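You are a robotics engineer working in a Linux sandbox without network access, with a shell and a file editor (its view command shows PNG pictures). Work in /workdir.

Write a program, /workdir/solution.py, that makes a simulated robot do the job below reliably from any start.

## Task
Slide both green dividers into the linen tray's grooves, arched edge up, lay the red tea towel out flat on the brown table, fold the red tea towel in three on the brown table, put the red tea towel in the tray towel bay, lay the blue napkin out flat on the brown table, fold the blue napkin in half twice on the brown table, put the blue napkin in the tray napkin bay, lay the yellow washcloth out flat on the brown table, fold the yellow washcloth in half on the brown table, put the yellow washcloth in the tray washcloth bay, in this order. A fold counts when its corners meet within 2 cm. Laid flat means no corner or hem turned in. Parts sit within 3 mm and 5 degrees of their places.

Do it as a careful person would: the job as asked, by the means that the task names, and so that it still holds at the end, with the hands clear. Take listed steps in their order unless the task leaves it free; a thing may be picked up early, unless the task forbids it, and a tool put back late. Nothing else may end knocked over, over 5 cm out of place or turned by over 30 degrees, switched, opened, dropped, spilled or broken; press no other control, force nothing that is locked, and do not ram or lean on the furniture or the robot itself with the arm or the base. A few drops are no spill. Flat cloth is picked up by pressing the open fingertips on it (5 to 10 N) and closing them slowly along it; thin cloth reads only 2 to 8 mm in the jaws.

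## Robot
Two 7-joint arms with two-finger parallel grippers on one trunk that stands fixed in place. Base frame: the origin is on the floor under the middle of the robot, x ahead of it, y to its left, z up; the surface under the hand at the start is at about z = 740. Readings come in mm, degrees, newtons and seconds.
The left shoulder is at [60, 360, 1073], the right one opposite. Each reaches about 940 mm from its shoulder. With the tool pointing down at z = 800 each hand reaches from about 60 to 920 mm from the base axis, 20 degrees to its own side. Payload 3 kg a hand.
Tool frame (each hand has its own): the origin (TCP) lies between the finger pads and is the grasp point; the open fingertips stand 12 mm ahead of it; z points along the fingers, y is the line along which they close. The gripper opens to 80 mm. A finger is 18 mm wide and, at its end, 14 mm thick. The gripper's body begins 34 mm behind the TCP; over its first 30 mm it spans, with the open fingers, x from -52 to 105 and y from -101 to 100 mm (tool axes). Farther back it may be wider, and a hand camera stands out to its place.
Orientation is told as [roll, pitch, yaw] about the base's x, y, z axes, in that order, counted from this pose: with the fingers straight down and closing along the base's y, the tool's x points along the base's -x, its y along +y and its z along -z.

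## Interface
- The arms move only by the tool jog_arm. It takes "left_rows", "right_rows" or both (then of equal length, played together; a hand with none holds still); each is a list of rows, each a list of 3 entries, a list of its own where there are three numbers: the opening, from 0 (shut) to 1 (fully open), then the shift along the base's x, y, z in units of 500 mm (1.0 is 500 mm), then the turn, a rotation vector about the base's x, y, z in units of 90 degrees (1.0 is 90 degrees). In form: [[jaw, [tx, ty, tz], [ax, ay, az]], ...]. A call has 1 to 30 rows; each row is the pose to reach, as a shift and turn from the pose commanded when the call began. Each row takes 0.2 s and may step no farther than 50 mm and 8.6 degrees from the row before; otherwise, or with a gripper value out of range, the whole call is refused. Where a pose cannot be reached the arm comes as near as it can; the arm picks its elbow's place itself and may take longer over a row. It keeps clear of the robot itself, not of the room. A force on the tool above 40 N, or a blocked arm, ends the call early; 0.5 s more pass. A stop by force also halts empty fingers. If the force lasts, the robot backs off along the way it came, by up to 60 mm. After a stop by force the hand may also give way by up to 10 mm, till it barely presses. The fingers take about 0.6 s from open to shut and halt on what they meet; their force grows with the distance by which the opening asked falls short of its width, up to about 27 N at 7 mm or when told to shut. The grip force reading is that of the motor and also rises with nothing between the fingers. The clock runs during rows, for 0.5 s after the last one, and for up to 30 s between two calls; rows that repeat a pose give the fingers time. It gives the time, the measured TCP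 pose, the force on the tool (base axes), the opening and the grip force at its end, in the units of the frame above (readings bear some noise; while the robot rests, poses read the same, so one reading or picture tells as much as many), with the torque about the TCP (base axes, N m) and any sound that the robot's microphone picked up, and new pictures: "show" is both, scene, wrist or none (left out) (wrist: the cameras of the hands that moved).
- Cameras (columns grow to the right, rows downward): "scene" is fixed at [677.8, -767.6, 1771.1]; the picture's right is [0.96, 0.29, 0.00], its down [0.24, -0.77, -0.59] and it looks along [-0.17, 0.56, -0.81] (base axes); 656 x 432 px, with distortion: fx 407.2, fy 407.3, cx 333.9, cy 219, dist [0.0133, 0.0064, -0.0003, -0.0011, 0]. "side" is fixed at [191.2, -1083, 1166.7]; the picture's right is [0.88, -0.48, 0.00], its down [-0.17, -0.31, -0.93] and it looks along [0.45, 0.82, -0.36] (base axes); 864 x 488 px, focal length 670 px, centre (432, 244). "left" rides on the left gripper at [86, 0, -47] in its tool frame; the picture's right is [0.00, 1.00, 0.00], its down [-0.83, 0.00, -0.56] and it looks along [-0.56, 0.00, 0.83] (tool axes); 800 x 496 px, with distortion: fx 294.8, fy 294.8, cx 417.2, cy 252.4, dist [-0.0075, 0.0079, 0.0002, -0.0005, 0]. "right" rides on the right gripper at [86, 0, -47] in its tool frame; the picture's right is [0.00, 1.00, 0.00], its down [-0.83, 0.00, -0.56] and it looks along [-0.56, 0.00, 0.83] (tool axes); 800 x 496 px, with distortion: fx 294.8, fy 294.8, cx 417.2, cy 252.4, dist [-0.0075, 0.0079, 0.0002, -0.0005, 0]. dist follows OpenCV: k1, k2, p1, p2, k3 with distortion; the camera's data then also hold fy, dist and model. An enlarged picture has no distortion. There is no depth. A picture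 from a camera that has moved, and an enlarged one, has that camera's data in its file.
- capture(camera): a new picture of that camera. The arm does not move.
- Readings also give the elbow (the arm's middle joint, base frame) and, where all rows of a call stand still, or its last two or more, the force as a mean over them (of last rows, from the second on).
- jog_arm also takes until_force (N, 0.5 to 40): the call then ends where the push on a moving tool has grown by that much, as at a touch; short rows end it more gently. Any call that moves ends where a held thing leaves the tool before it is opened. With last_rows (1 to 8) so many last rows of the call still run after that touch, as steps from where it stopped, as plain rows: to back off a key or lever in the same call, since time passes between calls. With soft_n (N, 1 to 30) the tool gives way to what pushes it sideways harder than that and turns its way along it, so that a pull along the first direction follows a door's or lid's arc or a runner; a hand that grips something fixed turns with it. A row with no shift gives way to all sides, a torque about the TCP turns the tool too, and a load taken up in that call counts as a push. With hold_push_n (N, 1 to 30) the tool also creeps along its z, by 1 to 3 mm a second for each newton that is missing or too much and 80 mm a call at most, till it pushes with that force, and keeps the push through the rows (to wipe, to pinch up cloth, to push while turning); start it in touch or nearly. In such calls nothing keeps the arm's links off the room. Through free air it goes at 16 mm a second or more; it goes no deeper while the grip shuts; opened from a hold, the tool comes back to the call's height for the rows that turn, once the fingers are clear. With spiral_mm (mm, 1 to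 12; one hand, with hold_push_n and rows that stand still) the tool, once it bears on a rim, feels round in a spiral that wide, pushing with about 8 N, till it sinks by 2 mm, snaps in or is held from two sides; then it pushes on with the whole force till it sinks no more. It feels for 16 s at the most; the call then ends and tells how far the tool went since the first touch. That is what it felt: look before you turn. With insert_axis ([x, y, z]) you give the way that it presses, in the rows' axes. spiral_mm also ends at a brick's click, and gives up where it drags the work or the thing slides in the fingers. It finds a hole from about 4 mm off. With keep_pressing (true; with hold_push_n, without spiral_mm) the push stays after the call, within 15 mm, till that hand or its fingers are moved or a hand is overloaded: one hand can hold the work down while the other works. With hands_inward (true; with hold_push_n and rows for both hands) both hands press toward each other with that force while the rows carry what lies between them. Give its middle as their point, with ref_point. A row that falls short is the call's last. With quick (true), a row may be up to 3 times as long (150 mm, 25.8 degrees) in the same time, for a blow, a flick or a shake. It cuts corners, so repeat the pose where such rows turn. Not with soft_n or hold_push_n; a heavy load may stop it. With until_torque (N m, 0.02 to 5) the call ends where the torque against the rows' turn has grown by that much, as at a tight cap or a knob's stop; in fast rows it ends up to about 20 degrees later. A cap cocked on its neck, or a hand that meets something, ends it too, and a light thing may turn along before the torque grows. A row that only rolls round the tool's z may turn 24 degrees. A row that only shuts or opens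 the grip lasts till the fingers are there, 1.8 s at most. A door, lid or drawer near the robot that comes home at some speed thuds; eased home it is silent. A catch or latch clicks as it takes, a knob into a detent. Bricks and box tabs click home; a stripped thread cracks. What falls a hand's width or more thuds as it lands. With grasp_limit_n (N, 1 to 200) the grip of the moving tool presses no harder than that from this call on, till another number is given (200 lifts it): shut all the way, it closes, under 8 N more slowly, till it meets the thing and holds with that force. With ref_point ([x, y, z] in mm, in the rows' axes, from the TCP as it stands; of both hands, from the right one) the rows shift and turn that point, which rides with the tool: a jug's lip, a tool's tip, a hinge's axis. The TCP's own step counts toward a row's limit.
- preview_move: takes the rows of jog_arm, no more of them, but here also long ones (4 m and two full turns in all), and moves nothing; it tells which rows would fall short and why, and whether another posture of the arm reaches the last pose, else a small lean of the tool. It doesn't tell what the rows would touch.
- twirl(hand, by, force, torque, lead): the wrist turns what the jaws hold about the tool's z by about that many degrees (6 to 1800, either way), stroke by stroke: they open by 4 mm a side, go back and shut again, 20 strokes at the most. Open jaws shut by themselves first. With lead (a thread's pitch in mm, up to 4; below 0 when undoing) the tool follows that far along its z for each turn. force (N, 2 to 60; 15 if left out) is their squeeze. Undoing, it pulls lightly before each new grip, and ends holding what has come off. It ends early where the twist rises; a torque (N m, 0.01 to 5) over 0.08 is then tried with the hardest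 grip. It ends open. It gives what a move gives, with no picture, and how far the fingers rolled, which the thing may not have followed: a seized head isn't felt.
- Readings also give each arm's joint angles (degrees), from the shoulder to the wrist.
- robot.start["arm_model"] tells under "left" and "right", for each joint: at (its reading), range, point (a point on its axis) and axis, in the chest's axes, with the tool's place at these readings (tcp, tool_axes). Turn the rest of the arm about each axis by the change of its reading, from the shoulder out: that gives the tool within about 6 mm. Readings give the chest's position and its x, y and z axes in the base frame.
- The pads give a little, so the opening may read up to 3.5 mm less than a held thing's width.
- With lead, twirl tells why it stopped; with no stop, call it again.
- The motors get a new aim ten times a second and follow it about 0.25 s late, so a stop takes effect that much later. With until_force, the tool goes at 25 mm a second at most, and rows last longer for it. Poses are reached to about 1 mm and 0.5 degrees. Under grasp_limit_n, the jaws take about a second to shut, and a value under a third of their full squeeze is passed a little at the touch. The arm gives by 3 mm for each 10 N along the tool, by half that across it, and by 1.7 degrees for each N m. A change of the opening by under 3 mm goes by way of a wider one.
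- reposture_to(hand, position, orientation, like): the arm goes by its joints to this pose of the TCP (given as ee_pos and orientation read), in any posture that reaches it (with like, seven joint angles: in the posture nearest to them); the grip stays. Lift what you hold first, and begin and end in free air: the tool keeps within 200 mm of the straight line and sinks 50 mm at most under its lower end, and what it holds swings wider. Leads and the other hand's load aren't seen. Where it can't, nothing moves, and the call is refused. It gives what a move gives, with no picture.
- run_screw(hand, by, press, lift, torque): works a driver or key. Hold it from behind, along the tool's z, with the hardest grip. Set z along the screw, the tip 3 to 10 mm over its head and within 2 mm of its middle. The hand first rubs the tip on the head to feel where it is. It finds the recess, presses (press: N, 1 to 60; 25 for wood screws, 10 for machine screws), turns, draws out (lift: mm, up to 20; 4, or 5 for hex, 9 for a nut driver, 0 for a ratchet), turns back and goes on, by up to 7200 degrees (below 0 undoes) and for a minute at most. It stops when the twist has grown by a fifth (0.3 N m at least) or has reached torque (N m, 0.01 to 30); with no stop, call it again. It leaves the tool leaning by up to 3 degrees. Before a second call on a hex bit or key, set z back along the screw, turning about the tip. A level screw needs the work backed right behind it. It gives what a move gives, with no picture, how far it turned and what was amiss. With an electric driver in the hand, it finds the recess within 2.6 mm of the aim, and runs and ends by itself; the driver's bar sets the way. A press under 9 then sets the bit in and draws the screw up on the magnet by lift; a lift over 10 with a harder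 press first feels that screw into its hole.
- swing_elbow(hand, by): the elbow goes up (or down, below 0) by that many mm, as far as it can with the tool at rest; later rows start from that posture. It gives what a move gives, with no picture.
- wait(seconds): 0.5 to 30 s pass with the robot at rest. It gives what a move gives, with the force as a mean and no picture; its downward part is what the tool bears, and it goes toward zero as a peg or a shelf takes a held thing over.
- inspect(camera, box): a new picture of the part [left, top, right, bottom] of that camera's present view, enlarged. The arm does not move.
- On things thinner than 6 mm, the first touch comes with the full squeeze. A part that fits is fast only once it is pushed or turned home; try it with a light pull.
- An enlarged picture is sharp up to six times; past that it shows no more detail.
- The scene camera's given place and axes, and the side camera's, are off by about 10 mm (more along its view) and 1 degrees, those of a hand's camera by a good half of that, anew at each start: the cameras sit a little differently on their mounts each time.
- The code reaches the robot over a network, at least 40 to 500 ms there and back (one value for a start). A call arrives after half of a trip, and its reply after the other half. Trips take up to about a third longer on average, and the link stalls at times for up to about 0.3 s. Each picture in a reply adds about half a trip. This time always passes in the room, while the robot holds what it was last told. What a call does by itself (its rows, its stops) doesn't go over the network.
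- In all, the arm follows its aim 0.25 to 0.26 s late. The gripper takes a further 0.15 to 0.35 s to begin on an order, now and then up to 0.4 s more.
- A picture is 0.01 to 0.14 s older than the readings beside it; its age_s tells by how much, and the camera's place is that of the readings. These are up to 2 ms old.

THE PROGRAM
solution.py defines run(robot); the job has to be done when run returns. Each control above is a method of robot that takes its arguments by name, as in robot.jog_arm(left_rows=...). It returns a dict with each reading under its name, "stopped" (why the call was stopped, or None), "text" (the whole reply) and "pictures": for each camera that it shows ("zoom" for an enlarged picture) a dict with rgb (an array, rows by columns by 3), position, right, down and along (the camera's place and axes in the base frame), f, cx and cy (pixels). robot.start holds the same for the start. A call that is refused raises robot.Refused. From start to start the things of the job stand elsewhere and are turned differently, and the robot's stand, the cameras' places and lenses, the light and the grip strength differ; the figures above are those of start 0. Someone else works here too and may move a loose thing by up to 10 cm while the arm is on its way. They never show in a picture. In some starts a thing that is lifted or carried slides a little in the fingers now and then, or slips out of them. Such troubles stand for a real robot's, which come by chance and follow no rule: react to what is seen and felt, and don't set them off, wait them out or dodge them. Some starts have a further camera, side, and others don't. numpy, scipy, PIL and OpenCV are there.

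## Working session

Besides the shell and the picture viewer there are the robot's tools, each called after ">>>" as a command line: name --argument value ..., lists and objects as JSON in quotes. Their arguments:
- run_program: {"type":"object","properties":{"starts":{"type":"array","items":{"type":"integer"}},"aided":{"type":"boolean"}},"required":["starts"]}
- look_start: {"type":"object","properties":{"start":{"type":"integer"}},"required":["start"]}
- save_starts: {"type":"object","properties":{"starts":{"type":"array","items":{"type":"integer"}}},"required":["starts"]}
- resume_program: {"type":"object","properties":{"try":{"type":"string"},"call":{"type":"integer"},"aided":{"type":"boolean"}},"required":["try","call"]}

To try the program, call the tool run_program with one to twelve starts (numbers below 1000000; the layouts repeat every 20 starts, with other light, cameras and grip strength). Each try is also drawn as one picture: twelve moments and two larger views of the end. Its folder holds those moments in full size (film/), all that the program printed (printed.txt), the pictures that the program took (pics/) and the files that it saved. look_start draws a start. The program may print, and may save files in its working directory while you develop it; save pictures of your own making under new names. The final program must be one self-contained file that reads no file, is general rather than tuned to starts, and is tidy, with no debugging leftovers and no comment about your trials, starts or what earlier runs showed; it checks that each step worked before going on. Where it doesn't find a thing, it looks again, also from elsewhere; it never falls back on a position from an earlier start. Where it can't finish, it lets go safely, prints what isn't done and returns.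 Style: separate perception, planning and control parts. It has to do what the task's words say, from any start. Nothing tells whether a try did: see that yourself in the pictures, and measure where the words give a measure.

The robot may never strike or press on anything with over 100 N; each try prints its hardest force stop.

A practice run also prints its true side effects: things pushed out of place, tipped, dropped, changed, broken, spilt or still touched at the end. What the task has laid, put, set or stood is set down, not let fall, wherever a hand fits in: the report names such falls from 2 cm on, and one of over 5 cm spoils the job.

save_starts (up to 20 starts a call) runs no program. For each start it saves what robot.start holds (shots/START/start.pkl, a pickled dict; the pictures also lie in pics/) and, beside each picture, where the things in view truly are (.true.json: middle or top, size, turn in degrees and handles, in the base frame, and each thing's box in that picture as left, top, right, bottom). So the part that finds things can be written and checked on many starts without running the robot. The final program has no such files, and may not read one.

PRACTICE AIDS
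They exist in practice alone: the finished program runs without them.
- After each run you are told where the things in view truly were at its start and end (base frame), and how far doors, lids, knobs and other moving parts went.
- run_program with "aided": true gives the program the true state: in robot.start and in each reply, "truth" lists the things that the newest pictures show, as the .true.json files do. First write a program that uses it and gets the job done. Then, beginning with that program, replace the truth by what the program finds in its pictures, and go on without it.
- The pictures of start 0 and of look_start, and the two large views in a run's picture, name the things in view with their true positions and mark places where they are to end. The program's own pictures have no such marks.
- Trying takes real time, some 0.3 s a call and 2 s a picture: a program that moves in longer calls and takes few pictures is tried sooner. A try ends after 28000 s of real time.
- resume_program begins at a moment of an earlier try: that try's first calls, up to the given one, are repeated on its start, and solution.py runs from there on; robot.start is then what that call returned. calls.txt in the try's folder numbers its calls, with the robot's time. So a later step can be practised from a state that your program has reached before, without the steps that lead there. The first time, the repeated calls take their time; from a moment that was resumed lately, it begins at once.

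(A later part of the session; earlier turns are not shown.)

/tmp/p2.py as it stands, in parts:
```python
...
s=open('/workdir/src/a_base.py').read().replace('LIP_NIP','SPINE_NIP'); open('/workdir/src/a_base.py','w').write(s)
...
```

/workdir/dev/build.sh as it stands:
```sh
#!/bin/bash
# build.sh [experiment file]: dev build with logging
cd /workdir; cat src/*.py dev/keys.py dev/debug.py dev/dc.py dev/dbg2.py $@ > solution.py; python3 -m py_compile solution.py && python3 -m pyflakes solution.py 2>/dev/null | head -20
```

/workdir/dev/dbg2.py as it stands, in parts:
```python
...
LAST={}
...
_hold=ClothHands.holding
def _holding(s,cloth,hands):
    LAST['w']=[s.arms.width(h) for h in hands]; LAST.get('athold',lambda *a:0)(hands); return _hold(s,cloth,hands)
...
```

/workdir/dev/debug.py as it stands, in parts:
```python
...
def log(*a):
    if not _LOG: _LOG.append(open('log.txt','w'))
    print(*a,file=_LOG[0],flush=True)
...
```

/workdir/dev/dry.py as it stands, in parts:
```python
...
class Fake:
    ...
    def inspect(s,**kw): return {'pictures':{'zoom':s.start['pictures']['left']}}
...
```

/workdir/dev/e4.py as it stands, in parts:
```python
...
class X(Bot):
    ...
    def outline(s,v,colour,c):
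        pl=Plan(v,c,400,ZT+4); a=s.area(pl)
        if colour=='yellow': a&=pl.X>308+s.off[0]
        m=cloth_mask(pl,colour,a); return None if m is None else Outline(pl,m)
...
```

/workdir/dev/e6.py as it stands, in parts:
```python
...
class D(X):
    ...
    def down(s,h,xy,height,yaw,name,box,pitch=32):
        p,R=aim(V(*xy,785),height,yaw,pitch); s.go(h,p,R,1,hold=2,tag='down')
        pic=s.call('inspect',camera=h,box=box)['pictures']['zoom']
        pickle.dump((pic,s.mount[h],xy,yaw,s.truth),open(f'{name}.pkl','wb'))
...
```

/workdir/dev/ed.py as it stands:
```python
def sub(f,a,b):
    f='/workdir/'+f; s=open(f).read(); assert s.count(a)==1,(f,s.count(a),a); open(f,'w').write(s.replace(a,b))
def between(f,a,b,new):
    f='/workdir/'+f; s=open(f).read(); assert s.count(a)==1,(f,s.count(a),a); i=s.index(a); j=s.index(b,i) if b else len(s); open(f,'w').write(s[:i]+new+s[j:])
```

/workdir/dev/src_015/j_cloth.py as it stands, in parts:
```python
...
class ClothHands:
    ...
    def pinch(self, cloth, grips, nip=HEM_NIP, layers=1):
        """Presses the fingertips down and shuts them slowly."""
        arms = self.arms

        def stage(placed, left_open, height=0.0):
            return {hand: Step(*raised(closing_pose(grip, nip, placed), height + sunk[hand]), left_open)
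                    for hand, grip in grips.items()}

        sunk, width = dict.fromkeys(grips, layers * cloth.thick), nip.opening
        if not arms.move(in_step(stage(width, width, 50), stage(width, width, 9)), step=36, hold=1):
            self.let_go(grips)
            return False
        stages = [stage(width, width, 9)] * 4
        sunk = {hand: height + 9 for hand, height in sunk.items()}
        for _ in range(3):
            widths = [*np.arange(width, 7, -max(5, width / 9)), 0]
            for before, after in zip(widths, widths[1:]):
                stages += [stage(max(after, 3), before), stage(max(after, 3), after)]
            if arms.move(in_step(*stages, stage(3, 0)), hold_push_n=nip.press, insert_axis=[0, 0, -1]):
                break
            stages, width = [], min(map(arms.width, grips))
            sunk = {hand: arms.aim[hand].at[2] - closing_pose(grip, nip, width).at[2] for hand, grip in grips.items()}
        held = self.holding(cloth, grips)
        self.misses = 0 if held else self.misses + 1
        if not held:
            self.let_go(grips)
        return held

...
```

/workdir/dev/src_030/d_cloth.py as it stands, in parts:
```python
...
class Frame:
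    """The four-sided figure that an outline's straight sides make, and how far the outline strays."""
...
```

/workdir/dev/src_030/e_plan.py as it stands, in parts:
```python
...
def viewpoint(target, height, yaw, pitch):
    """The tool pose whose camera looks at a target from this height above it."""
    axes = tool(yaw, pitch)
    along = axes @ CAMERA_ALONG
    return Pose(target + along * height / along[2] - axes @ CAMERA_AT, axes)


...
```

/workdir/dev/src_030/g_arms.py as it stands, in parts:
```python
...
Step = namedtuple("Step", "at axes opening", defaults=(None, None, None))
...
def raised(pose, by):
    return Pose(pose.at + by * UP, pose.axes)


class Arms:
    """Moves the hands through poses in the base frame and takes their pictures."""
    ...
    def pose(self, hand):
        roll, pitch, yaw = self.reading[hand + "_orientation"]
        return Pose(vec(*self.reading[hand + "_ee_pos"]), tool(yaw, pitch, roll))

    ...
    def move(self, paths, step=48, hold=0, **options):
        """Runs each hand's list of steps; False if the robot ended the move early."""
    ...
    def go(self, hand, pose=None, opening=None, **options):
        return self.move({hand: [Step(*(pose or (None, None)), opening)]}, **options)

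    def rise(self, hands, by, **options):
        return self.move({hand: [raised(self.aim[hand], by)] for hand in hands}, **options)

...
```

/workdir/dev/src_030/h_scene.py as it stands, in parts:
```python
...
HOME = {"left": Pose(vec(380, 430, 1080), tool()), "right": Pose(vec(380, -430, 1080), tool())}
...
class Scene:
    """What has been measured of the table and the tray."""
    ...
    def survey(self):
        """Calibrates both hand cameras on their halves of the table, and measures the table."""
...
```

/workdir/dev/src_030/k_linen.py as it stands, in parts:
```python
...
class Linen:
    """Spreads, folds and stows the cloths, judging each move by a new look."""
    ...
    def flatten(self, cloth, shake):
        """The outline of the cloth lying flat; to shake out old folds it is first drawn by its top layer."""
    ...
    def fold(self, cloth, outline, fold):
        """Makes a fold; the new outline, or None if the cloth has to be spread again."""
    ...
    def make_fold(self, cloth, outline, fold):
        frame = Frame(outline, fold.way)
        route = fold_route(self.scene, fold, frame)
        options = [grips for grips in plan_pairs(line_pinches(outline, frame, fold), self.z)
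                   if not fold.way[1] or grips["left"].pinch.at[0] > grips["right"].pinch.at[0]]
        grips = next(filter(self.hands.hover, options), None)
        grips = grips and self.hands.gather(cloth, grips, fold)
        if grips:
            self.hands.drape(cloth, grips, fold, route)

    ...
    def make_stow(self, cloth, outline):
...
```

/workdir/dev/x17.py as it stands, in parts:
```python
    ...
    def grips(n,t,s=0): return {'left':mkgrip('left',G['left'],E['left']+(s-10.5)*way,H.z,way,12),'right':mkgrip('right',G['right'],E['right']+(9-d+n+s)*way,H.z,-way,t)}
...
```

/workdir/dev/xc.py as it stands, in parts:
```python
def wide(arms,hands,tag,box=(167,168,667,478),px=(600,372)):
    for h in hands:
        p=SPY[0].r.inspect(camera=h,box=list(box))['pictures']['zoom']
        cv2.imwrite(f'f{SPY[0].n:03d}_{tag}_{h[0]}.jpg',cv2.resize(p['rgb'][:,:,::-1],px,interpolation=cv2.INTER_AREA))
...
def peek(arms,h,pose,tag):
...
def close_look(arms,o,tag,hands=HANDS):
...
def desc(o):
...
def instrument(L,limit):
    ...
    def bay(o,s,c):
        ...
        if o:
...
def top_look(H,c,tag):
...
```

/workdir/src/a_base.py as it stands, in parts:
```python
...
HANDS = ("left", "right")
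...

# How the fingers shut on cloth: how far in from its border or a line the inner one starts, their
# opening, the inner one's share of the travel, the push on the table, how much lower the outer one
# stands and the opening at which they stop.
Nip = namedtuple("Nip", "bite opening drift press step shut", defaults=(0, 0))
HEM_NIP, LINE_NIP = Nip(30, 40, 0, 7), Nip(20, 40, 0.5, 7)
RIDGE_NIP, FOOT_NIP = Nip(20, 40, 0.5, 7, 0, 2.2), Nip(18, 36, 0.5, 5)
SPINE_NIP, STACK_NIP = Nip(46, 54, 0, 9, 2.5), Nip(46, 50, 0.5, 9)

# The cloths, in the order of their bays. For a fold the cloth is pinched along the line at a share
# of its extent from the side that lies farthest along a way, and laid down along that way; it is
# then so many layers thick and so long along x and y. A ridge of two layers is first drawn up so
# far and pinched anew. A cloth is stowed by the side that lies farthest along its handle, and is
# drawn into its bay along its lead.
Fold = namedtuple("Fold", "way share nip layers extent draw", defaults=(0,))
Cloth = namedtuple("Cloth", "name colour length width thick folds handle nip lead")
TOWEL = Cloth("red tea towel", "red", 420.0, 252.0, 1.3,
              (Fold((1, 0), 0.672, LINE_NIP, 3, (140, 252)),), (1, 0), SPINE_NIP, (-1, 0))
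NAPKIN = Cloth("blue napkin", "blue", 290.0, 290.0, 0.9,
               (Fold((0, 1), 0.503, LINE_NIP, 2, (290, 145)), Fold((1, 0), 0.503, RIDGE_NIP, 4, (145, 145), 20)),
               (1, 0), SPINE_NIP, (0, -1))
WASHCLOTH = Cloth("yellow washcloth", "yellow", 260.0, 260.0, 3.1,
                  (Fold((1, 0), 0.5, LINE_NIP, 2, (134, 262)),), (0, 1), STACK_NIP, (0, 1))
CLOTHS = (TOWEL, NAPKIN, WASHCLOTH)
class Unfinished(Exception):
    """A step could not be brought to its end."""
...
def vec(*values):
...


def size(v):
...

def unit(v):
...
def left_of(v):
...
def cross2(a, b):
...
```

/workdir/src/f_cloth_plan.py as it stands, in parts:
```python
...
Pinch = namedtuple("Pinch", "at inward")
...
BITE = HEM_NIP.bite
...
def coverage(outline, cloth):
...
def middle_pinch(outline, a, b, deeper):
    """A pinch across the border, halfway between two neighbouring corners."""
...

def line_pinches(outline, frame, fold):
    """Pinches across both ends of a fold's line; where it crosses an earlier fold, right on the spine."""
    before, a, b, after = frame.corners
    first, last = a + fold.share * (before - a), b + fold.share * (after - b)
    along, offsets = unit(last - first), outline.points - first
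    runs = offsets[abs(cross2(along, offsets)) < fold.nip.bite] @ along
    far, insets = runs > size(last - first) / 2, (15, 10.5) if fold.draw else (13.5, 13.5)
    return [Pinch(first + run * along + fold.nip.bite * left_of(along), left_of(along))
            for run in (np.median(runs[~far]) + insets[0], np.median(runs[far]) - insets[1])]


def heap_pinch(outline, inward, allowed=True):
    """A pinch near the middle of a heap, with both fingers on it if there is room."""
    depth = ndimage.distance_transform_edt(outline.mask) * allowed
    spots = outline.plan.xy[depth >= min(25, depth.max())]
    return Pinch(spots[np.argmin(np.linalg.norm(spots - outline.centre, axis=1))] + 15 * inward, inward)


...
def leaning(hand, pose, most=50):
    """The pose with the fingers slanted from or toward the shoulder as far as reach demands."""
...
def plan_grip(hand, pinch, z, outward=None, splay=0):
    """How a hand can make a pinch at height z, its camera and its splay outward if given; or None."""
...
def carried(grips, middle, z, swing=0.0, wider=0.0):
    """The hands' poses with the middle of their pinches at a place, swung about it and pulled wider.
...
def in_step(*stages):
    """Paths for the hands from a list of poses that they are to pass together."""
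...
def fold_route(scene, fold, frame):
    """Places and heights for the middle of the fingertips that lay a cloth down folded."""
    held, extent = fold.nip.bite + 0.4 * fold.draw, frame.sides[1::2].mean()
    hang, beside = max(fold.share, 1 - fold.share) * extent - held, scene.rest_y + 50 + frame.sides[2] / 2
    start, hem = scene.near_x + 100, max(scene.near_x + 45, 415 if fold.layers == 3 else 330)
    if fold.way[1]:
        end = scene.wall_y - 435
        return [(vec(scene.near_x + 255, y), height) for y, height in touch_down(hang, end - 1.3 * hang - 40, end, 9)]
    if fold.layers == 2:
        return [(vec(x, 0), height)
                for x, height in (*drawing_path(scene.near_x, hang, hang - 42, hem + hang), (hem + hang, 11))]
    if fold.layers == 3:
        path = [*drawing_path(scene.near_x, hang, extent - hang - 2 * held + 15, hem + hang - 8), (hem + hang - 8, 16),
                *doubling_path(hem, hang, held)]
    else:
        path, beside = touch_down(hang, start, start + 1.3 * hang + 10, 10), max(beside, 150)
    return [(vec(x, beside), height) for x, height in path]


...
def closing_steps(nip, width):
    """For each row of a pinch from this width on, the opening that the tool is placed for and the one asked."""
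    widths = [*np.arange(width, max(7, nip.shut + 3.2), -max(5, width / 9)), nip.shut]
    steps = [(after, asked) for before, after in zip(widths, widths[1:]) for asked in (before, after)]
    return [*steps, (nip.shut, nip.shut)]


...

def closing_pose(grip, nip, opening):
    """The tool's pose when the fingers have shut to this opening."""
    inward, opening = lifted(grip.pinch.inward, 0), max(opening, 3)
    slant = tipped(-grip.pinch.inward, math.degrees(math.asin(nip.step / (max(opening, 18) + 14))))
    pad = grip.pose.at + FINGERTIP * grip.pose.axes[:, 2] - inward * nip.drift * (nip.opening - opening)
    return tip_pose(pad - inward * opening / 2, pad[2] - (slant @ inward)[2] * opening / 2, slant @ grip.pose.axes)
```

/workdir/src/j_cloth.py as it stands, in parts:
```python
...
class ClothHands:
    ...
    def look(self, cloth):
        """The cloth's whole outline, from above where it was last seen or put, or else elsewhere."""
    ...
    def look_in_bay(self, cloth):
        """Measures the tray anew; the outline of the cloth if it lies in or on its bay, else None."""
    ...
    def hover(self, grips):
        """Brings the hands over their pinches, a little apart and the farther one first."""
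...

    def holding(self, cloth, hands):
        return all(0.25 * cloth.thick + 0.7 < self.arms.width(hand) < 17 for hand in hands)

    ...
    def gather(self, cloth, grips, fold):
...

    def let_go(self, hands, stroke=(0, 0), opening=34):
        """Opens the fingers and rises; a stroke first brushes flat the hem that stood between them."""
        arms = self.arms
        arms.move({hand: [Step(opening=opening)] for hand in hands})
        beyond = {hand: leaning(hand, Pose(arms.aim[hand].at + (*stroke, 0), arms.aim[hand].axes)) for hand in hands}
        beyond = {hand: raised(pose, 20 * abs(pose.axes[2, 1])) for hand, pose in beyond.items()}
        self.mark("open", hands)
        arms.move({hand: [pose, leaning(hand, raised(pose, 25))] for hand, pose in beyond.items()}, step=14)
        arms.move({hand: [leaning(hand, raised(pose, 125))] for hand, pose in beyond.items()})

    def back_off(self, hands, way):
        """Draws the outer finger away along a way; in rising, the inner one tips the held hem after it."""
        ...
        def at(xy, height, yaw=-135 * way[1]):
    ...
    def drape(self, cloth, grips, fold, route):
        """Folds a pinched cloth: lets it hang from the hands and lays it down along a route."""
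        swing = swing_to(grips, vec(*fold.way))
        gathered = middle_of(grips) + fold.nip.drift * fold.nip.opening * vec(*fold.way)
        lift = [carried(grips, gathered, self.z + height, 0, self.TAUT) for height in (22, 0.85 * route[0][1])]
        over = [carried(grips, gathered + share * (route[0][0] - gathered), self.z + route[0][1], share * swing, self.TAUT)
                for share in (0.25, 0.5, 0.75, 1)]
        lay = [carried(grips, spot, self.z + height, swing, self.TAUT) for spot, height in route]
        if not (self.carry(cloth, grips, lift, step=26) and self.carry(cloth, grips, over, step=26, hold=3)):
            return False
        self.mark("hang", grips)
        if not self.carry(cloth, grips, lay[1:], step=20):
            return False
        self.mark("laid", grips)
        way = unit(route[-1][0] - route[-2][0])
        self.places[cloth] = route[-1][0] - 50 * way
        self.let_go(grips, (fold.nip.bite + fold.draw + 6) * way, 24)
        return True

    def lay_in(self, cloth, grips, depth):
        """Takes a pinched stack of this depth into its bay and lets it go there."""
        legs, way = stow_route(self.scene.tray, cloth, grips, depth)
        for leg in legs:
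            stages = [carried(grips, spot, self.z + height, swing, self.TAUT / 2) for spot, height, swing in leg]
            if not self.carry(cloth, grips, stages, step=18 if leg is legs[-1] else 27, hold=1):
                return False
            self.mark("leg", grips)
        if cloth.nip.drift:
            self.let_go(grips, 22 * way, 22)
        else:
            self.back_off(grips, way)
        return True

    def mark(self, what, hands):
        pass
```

View /workdir/v/a.png

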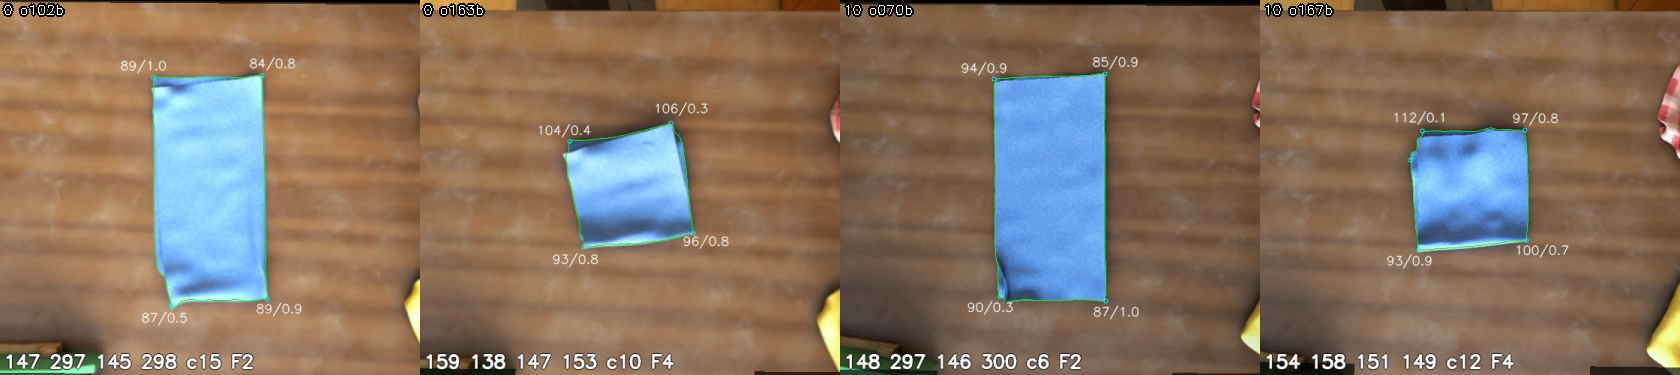

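```bash
cd /workdir; cp -r src dev/src_032; grep -h "PINCH make_stow" runs/03[01]_start*/log.txt | awk '{print $4,$5}' | tr '\n' ' '; PYTHONPATH=dev python3 - <<'E'
from ed import *
import inspect; print(inspect.getsource(between))
E
cat dev/dc.py | head -70
```

```text
[3.8]  [3.7]  [2.3]  [1.8]  [3.1]  [3.5]  [4.7]  [2.9]  [10.4, 11.7] [6.7, 3.3] [3.4]  [4.5, 3.2] [3.1]  [2.8]  [3.0]  [6.7]  [4.0, 4.2] def between(f,a,b,new):
    f='/workdir/'+f; s=open(f).read(); assert s.count(a)==1,(f,s.count(a),a); i=s.index(a); j=s.index(b,i) if b else len(s); open(f,'w').write(s[:i]+new+s[j:])

def draw(o,name=None,marks=(),lines=(),text=''):
    im=o.plan.rgb[:,:,::-1].copy(); im[~o.plan.seen]//=3
    P=lambda xy: tuple(int(v) for v in np.round(o.plan.pixel(xy)))
    cv2.polylines(im,[np.round(o.plan.pixel(o.points)).astype(np.int32)],True,(0,255,0),1)
    for c in o.tips:
        cv2.circle(im,P(c.at),3,(255,255,0),1)
        if c.trueness>0.05 or c.angle<80: cv2.putText(im,f"{c.angle:.0f}/{c.trueness:.1f}",tuple(np.array(P(c.at-c.inward*20))-[30,-5]),0,0.55,(255,255,255),1,cv2.LINE_AA)
    for p in marks: cv2.circle(im,P(p),7,(255,0,255),2)
    for a,b in lines: cv2.line(im,P(a),P(b),(255,0,255),3)
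    q=np.array(P(o.centre))+300; im=np.pad(im,((300,300),(300,300),(0,0)))[q[1]-250:q[1]+250,q[0]-280:q[0]+280].copy()
    cv2.putText(im,text,(5,490),0,0.8,(0,0,0),4,cv2.LINE_AA); cv2.putText(im,text,(5,490),0,0.8,(255,255,255),2,cv2.LINE_AA)
    if name: cv2.imwrite(name,im)
    return im
def tile(ims,cols,w):
    ims=[cv2.resize(i,(w,w*ims[0].shape[0]//ims[0].shape[1]),interpolation=cv2.INTER_AREA) for i in ims]
    ims+=[ims[0]*0]*(-len(ims)%cols)
    return np.vstack([np.hstack(ims[k:k+cols]) for k in range(0,len(ims),cols)])
```

```bash
cd /workdir; PYTHONPATH=dev python3 - <<'E'
from ed import *
between('src/a_base.py','# How the fingers shut on cloth','Cloth = namedtuple','''# How the fingers shut on cloth: how far in from its border or a line the inner one starts, their
# opening, the inner one's share of the travel, the push on the table, how much lower the outer one
# stands and the least that the jaws read when they hold every layer.
Nip = namedtuple("Nip", "bite opening drift press step least", defaults=(0, 0))
HEM_NIP, LINE_NIP = Nip(30, 40, 0, 7), Nip(20, 40, 0.5, 7)
SPINE_NIP, STACK_NIP = Nip(46, 54, 0, 9, 2.5), Nip(46, 50, 0.5, 9, 0, 5.6)

# The cloths, in the order of their bays. For a fold the cloth is pinched along the line at a share
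# of its extent from the side that lies farthest along a way, and laid down along that way; it is
# then so many layers thick and so long along x and y. The pinches stand so far in from the line's
# ends. Fingers gather only a layer that they touch, so the napkin's first fold leaves a rim of its
# lower layer bare for the second. A cloth is stowed by the side that lies farthest along its
# handle, and is drawn into its bay along its lead.
Fold = namedtuple("Fold", "way share layers extent insets", defaults=((13.5, 13.5),))
''')
sub('src/a_base.py','0.672, LINE_NIP,','0.672,')
sub('src/a_base.py','(Fold((0, 1), 0.503, LINE_NIP, 2, (290, 145)), Fold((1, 0), 0.503, RIDGE_NIP, 4, (145, 145), 20)),','(Fold((0, 1), 0.516, 2, (294, 150)), Fold((1, 0), 0.5, 4, (148, 152), (9, 10.5))),')
sub('src/a_base.py','0.5, LINE_NIP, 2,','0.5, 2,')
f='src/f_cloth_plan.py'
between(f,'def line_pinches','def heap_pinch','''def line_pinches(outline, frame, fold):
    """Pinches across both ends of a fold's line."""
    before, a, b, after = frame.corners
    first, last = a + fold.share * (before - a), b + fold.share * (after - b)
    along, offsets = unit(last - first), outline.points - first
    runs = offsets[abs(cross2(along, offsets)) < LINE_NIP.bite + 12] @ along
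    far = runs > size(last - first) / 2
    return [Pinch(first + run * along + LINE_NIP.bite * left_of(along), left_of(along))
            for run in (np.median(runs[~far]) + fold.insets[0], np.median(runs[far]) - fold.insets[1])]


''')
sub(f,'fold.nip.bite + 0.4 * fold.draw,','LINE_NIP.bite,')
between(f,'    widths = [*np.arange','def closing_pose','''    widths = [*np.arange(width, 7, -max(5, width / 9)), 0]
    return [*((after, asked) for before, after in zip(widths, widths[1:]) for asked in (before, after)), (0, 0)]


''')
f='src/j_cloth.py'
between(f,'    def holding(','    def let_go','''    def holding(self, cloth, hand, nip):
        return max(0.25 * cloth.thick + 0.7, nip.least) < self.arms.width(hand) < 19

    def press(self, grips, nip, heights, steps):
        """Goes through steps of a pinch while pressing down, and notes the heights that it ends at."""
        arms = self.arms
        done = arms.move({hand: [Step(*raised(closing_pose(grip, nip, placed), heights[hand]), asked)
                                 for placed, asked in steps] for hand, grip in grips.items()},
                         hold_push_n=nip.press, insert_axis=[0, 0, -1])
        heights.update({hand: arms.aim[hand].at[2] - closing_pose(grip, nip, min(map(arms.width, grips))).at[2]
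                        for hand, grip in grips.items()})
        return done

    def shut_on(self, grips, nip, pile):
        """Presses the fingertips on a pile of cloth and shuts them slowly; how high each hand then stands."""
        width, heights = nip.opening, dict.fromkeys(grips, pile + 9)
        if not self.arms.move({hand: [Step(*raised(closing_pose(grip, nip, width), pile + gap), width) for gap in (50, 9)]
                               for hand, grip in grips.items()}, step=36, hold=1):
            return {}
        steps = [(width, width)] * 4
        for _ in range(7):
            if self.press(grips, nip, heights, steps + closing_steps(nip, width)):
                break
            steps, width = [], min(map(self.arms.width, grips))
        return heights

    def pinch(self, cloth, grips, nip=HEM_NIP, layers=1):
        """Takes hold of so many layers of cloth; True if every hand holds them, else they let go."""
        piles = self.shut_on(grips, nip, layers * cloth.thick)
        for hand, pile in piles.items():
            if not nip.drift and not self.holding(cloth, hand, nip):
                # On a pile of layers the inner finger keeps the outer one above the hem.
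                self.shut_on({hand: grips[hand]}, nip._replace(step=np.clip(pile + nip.step / 4 - 0.4, 1, 7)), pile)
        if piles and all(self.holding(cloth, hand, nip) for hand in grips):
            self.misses = 0
            return True
        self.misses += 1
        if piles and nip.drift:
            # Opening under pressure draws the ridge flat again.
            self.press(grips, nip, piles, [*closing_steps(nip, nip.opening)[::-1], *[(nip.opening, nip.opening)] * 3])
        self.let_go(grips, opening=max(nip.opening, 34))
        return False

''')
sub(f,'fold.nip.drift * fold.nip.opening * vec','LINE_NIP.bite * vec')
sub(f,'(fold.nip.bite + fold.draw + 6) * way','(LINE_NIP.bite + (16 if fold.layers == 4 else 6)) * way')
sub(f,'''            self.back_off(grips, way)
        return True
''','''            self.back_off(grips, way)
        if len(grips) == 2:
            self.mark("before", grips)
            self.smooth(grips, legs[-1][-1], way)
        return True

    def smooth(self, grips, place, way):
        """Strokes the top layer of a stowed stack along a way, since it lags when the stack is set down."""
        spot, height, swing = place
        start, end = ([carried(grips, spot + run * way, self.z + height + up, swing, -30) for up in (50, -2)]
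                      for run in (-5, 7))
        self.arms.move({hand: [Step(*poses[hand], 4) for poses in start] for hand in grips}, step=30, hold=1)
        self.arms.move(in_step(*[start[1]] * 7, end[1]), step=3, hold=1, hold_push_n=2.5, insert_axis=[0, 0, -1])
        self.arms.move({hand: [leaning(hand, raised(self.arms.aim[hand], up)) for up in (15, 140)] for hand in grips})
''')
f='src/k_linen.py'
sub(f,'''        grips = grips and self.hands.gather(cloth, grips, fold)
        if grips:
''','''        if grips and self.hands.pinch(cloth, grips, LINE_NIP, fold.layers // 2):
''')
E
grep -n "gather\|\.nip\b\|\.draw\|holding\|RIDGE" src/*.py dev/debug.py dev/dbg2.py dev/dry.py dev/ev.py; cat dev/dbg2.py; cat dev/x16.py; cat dev/ev.py
```

```text
src/a_base.py:50:# ends. Fingers gather only a layer that they touch, so the napkin's first fold leaves a rim of its
src/f_cloth_plan.py:334:    hang, rim = depth - cloth.nip.bite, TRAY_RIM - TRAY_FLOOR
src/j_cloth.py:77:    def holding(self, cloth, hand, nip):
src/j_cloth.py:107:            if not nip.drift and not self.holding(cloth, hand, nip):
src/j_cloth.py:110:        if piles and all(self.holding(cloth, hand, nip) for hand in grips):
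src/j_cloth.py:239:        gathered = middle_of(grips) + LINE_NIP.bite * vec(*fold.way)
src/j_cloth.py:240:        lift = [carried(grips, gathered, self.z + height, 0, self.TAUT) for height in (22, 0.85 * route[0][1])]
src/j_cloth.py:241:        over = [carried(grips, gathered + share * (route[0][0] - gathered), self.z + route[0][1], share * swing, self.TAUT)
src/j_cloth.py:263:        if cloth.nip.drift:
src/k_linen.py:143:        frame, deeper = Frame(outline, cloth.handle), cloth.nip.bite - BITE
src/k_linen.py:150:        if grips and self.hands.pinch(cloth, grips, cloth.nip, cloth.folds[-1].layers):
dev/dbg2.py:24:_hold=ClothHands.holding
dev/dbg2.py:25:def _holding(s,cloth,hands):
dev/dbg2.py:27:ClothHands.holding=_holding
# ---- cloth dev hooks
def snap(arms,hands,tag):
    for h in hands:
        p=SPY[0].r.inspect(camera=h,box=[267,230,567,416])['pictures']['zoom']
        cv2.imwrite(f'f{SPY[0].n:03d}_{tag}_{h[0]}.jpg',cv2.resize(p['rgb'][:,:,::-1],(400,248),interpolation=cv2.INTER_AREA))
def far_snap(at,tag,half=230):
    "zoom of the fixed cameras round a place; refreshes the truth"
    for cam in ('scene','side'):
        c=SPY[0].start['pictures'].get(cam)
        if not c: continue
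        d=at-vec(*c['position']); z=d@c['along']; u=c['cx']+c['f']*(d@c['right'])/z; v=c['cy']+c['f']*(d@c['down'])/z; r=c['f']*half/z
        H,W=c['rgb'].shape[:2]; u=np.clip(u,r*1.2,W-r*1.2); v=np.clip(v,r,H-r)
        p=SPY[0].inspect(camera=cam,box=[int(u-r*1.2),int(v-r),int(u+r*1.2),int(v+r)])['pictures']['zoom']
        cv2.imwrite(f's{SPY[0].n:03d}_{tag}_{cam}.jpg',cv2.resize(p['rgb'][:,:,::-1],(480,400),interpolation=cv2.INTER_AREA))
LAST={}
def _looked(o,s,cloth):
    f=Frame(o); sides=[round(x) for x in f.sides]
    log('   LOOK',cloth.colour,'area %.3f'%(o.area/cloth.length/cloth.width),'sides',sides,'cut',f.cut.round(),'bulge',round(f.bulge),'at',o.centre)
    LAST.update(o=o,name=f'o{SPY[0].n:03d}{cloth.colour[0]}.jpg',text=' '.join(map(str,sides))+' c%d '%f.cut.max()+LAST.pop('tag',''))
    draw(o,LAST['name'],text=LAST['text'])
    if SAVE: pickle.dump((cv2.imencode('.png',o.plan.rgb)[1],o.plan.origin,np.packbits(o.plan.seen),cloth.colour,s.scene.near_x,s.scene.wall_y),open(f'p{SPY[0].n:03d}.pkl','wb'))
SAVE=True
wrap(ClothHands,'look',_looked)
_hold=ClothHands.holding
def _holding(s,cloth,hands):
    LAST['w']=[s.arms.width(h) for h in hands]; LAST.get('athold',lambda *a:0)(hands); return _hold(s,cloth,hands)
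ClothHands.holding=_holding
def _pinched(r,s,cloth,grips,*a,**k):
    who=sys._getframe(2).f_code.co_name; P=[g.pinch for g in grips.values()]
    log('   PINCH',who,bool(r),LAST.pop('w',None))
    if 'o' in LAST: draw(LAST['o'],LAST['name'],marks=[p.at for p in P],lines=[(p.at,p.at-30*p.inward) for p in P],text=LAST['text']+' '+who[:6]+('' if r else ' X'))
wrap(ClothHands,'pinch',_pinched)
def quick_scene(robot):
    arms=Arms(robot); scene=Scene(arms); scene.survey()
    arms.go("left", HOME["left"]); DividerFitter(arms, scene).fit_both()
    log('scene',scene.table_z,scene.near_x,scene.wall_y,scene.rest_y)
    return arms,scene
def truth(cloth,tag=''):
    t=SPY[0].T.get(cloth.name); log('   TRUTH',tag,cloth.colour,{k:v for k,v in (t or {}).items() if k not in('name','box')})

LIMIT=335
# first opening, draw, second opening, press
P,Q,R=(40,20,36,5),(40,26,46,6),(40,16,28,6)
PLAN={0:P,5:Q,4:P,10:R,11:Q,6:P,17:R,7:'W',9:'T',16:'T',15:'T',19:'T'}
_flat=is_flat
def is_flat(o,c,l): return _flat(o,c,l+3)
def EXP(robot,key):
    global FOOT_NIP
    T,N,W=CLOTHS
    arms,scene=bare_scene(robot); L=Linen(arms,scene); instrument(L,LIMIT); H=L.hands
    m=H.mark
    def mark(what,hands):
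        who=sys._getframe(1).f_code.co_name
        if who=='take_both_layers': near(arms,['right'],what); log('NOTE mid',what,[arms.width(h) for h in hands],[round(arms.pose(h).at[2],1) for h in hands])
        elif who in('lay_in','back_off') or who=='drape' and LAST.get('two'):
            wide(arms,list(hands),who[:3]+what); log('NOTE',who,what,[arms.width(h) for h in hands])
    H.mark=mark
    if PLAN[key] not in('T','W'):
        w1,draw,w2,p2=PLAN[key]; c=N; FOOT_NIP=Nip(w2/2,w2,.5,p2)
        o=L.fold(N,L.flatten(N,shake=False),N.folds[0]); LAST['two']=True
        L.make_fold(N,o,N.folds[1]._replace(nip=Nip(w1/2,w1,.5,7,0,2.2),draw=draw))
    else:
        c=T if PLAN[key]=='T' else W; scene.rest_y-=45; Linen.PATIENCE=LIMIT+40; o=L.flatten(c,shake=False); LAST['two']=True; L.make_fold(c,o,c.folds[0])
    LAST['two']=False
    o=top_look(H,c,'F')
    if coverage(o,c)>1.3/c.folds[-1].layers or arms.reading['t']>LIMIT+95: return
    L.make_stow(c,o); H.look_in_bay(c); b=scene.tray.bay(CLOTHS.index(c))
    peek(arms,'right',viewpoint(vec(b[0]-25,b[1]+55,752),170,-65,-8) if c is N else viewpoint(vec(b[0],b[1]+115,752),190,-90,4),'bay')
def bare_scene(robot):
    arms=Arms(robot); scene=Scene(arms); scene.survey(); arms.go("left", HOME["left"]); d=scene.tray.middle-(625,-480); scene.rest_y=40+d[1]; scene.rest_at=vec(780,-140)+d
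    log('scene',scene.table_z,scene.near_x,scene.wall_y,scene.rest_y); return arms,scene
import sys,re
r=sys.argv[1]
for s in sys.argv[2:]:
    out=[];t=0; txt=open(f'/workdir/runs/{r}_start{s}/log.txt').read()
    for l in txt[txt.find('\nscene'):].split('\n'):
        l=l.strip()
        if l.startswith('LOOK'):
            m=re.match(r'LOOK (\w)\w+ area (\S+)',l); out.append(f'{m[1]}{float(m[2])*100:.0f}')
        elif l.startswith('PINCH'):
            w=l.split(); out.append({'make_fold':'F','make_stow':'G','spread':'S','trail':'T','shift':'sh'}.get(w[1],w[1])+('X' if w[2]=='False' else '')+(''.join(w[3:]) if w[2]=='False' or 'make' in w[1] else ''))
        elif 'REFUSED' in l: out.append('ref')
        elif 'STOP' in l and 'changed by' not in l: out.append('!'+l.split()[0]+('force' if 'limit' in l else '' if 'left the' in l else 'block' if 'blocked' in l else '?'))
        elif l.startswith('NOTE') and not re.match(r'NOTE (mid|drape|lay_in|BAY \w+ None)',l): out.append('{'+(l[5:] if l[5:7]=='T ' else re.sub(r'\[.*','',l[5:])).replace('True','Y').replace('False','N').replace('yellow ','').replace('blue ','').replace('red ','')+'}')
        elif 'Unfinished:' in l or 'Error' in l: out.append('<'+l[-40:].replace('Unfinished: ','')+'>')
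        m=re.search(r' t=([\d.]+)',l)
        if m: t=m[1]
    print(s+':',' '.join(out),'t='+t)
```

```bash
cd /workdir; PYTHONPATH=dev python3 - <<'E'
from ed import *
sub('src/j_cloth.py','pile + nip.step / 4 - 0.4','pile - 0.4')
between('dev/dbg2.py','def _holding','ClothHands.holding=_h','''def _holding(s,cloth,hand,nip):
    w=LAST.setdefault('w',[]); r=_hold(s,cloth,hand,nip)
    if sys._getframe(1).f_code.co_name!='pinch': w.append(s.arms.width(hand)); LAST.get('athold',lambda *a:0)([hand])
    elif not r: log('NOTE re%.1f/%.1f'%(s.arms.width(hand),s.arms.pose(hand).at[2]-752.6))
    return r
''')
E
cat > dev/x18.py <<'E'

LIMIT=305
PLAN={0:9,5:9,7:7,10:10.5,11:9,17:7,9:'T',16:'T',15:'W012',19:'W120',4:'W201',6:'W310'}
_flat=is_flat
def is_flat(o,c,l): return _flat(o,c,l+(9 if c is WASHCLOTH else 3))
def EXP(robot,key):
    T,N,W=CLOTHS
    arms,scene=bare_scene(robot); L=Linen(arms,scene); instrument(L,9999); H=L.hands; plan=PLAN[key]; oo=L.open_out
    def open_out(c,*a):
        if arms.reading['t']>LIMIT+(0 if c is N else 25): raise Unfinished('time')
        return oo(c,*a)
    L.open_out=open_out
    def ends(tag): wide(arms,HANDS,tag,(277,110,557,270),(700,400))
    def mark(what,hands):
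        who=sys._getframe(1).f_code.co_name
        if what=='before': ends('before')
        elif who=='lay_in' and c is not T or who=='drape' and LAST.get('two') and what=='hang':
            wide(arms,list(hands),who[:3]+what); log('NOTE',who,what,[arms.width(h) for h in hands])
    H.mark=mark
    if not isinstance(plan,str):
        c=N; o=L.flatten(N,shake=False); L.make_fold(N,o,N.folds[0]); o=H.look(N); log('NOTE FOLD blue 2',desc(o)); LAST['two']=True
        L.make_fold(N,o,N.folds[1]._replace(insets=(plan,10.5))); LAST['two']=False; o=top_look(H,c,'F')
    else:
        c=T if plan=='T' else W; scene.rest_y-=45*(key in(9,15,16,19)); o=L.flatten(c,shake=False); L.make_fold(c,o,c.folds[0])
        if c is T: o=H.look(c); log('NOTE far',desc(o)); close_look(arms,o,'F',['right'])
        else: o=H.look(c); log('NOTE far',desc(o))
    if coverage(o,c)>1.3/c.folds[-1].layers or arms.reading['t']>LIMIT+125: return
    if c is W:
        K=[Nip(46,54,0,9,5),Nip(46,52,.5,9,5),Nip(60,67,.25,9,5),Nip(60,64,.5,9,0)]
        for k in map(int,plan[1:3]):
            if arms.reading['t']>LIMIT+85: break
            nip=K[k]; fr=Frame(o,c.handle); g={'right':plan_grip('right',middle_pinch(o,*fr.tips[1:3],nip.bite-BITE),H.z,vec(-1,-1))}; H.hover(g)
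            if H.pinch(c,g,nip,2):
                w=arms.width('right'); arms.rise(['right'],35,step=12,hold=2); wide(arms,['right'],'K%d'%k); log('NOTE T K%d'%k,w,arms.width('right')); arms.rise(['right'],-27,step=12); H.let_go(g,-22*g['right'].pinch.inward,22)
            LAST['tag']='F2'; o=H.look(c); log('NOTE far',desc(o))
        Cloth.nip=property(lambda c:K[int(plan[3])])
    L.make_stow(c,o)
    if c is T: ends('after')
    H.look_in_bay(c); b=scene.tray.bay(CLOTHS.index(c))
    if c is N: peek(arms,'right',viewpoint(vec(b[0]-25,b[1]+55,752),170,-65,-8),'bay')
def bare_scene(robot):
    arms=Arms(robot); scene=Scene(arms); scene.survey(); arms.go("left", HOME["left"]); d=scene.tray.middle-(625,-480); scene.rest_y=40+d[1]; scene.rest_at=vec(780,-140)+d
    log('scene',scene.table_z,scene.near_x,scene.wall_y,scene.rest_y); return arms,scene
E
dev/build.sh dev/xc.py dev/x18.py; cd /tmp; timeout 250 python3 d7.py 0 9 15 2>&1 | cut -c1-200 | tail -30; grep -n "smooth" /tmp/log.txt | cut -c1-220 | head
```

```text
0
  116
  0
9
  106
  0
15
  117
  0
110:[36] smooth<lay_in t=98.5  l:[412.4999988157315,-381.5,772.3][5.214344420731516,-10.82288992151726,-90.49428971374981] F[-0.2  0.3 -0.4] w4.0 g0.1 J[7,-4,7,120,0,63,14] E[118,342,1396] r:[412.5000011842685,-578.5,772
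111:[37] smooth<lay_in t=101.9 hold inse  l:[400.4999988157315,-381.5,772.3][4.208398608126909,-9.07953373788172,-90.33429665803526] F[-0.2  0.3 -0.4] w4.0 g0.1 J[7,-4,7,120,0,63,14] E[118,342,1396] r:[400.5000011842685,
112:[38] smooth<lay_in t=103.5  l:[400.4999988157315,-381.5,912.3][4.208398608126909,-9.07953373788172,-90.33429665803526] F[-0.2  0.3 -0.4] w4.0 g0.1 J[7,-4,7,120,0,63,14] E[118,342,1396] r:[400.5000011842685,-578.5,912
```

```bash
cd /workdir; PYTHONPATH=dev python3 - <<'E'
from ed import *
sub('src/j_cloth.py','self.z + height + up, swing, -30)','self.z + height + up, swing)')
E
dev/build.sh dev/xc.py dev/x18.py; cd /tmp; timeout 250 python3 d7.py 9 6 2>&1 | cut -c1-200 | tail -30; grep -n "smooth" /tmp/log.txt | cut -c1-150 | head -3
```

```text
9
  106
  0
6
  119
  0
44:[36] smooth<lay_in t=98.5  l:[412.499998635386,-366.5,772.3][3.510726590597001,-7.19302681496498,-90.22073050583336] F[-0.2  0.3 -0.4] w4.0 g0.1 J[
45:[37] smooth<lay_in t=101.9 hold inse  l:[400.499998635386,-366.5,772.3][2.5539718070876796,-5.431093675564803,-90.12115682335725] F[-0.2  0.3 -0.4]
46:[38] smooth<lay_in t=103.5  l:[400.499998635386,-366.5,912.3][2.5539718070876796,-5.431093675564803,-90.12115682335725] F[-0.2  0.3 -0.4] w4.0 g0.1
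```

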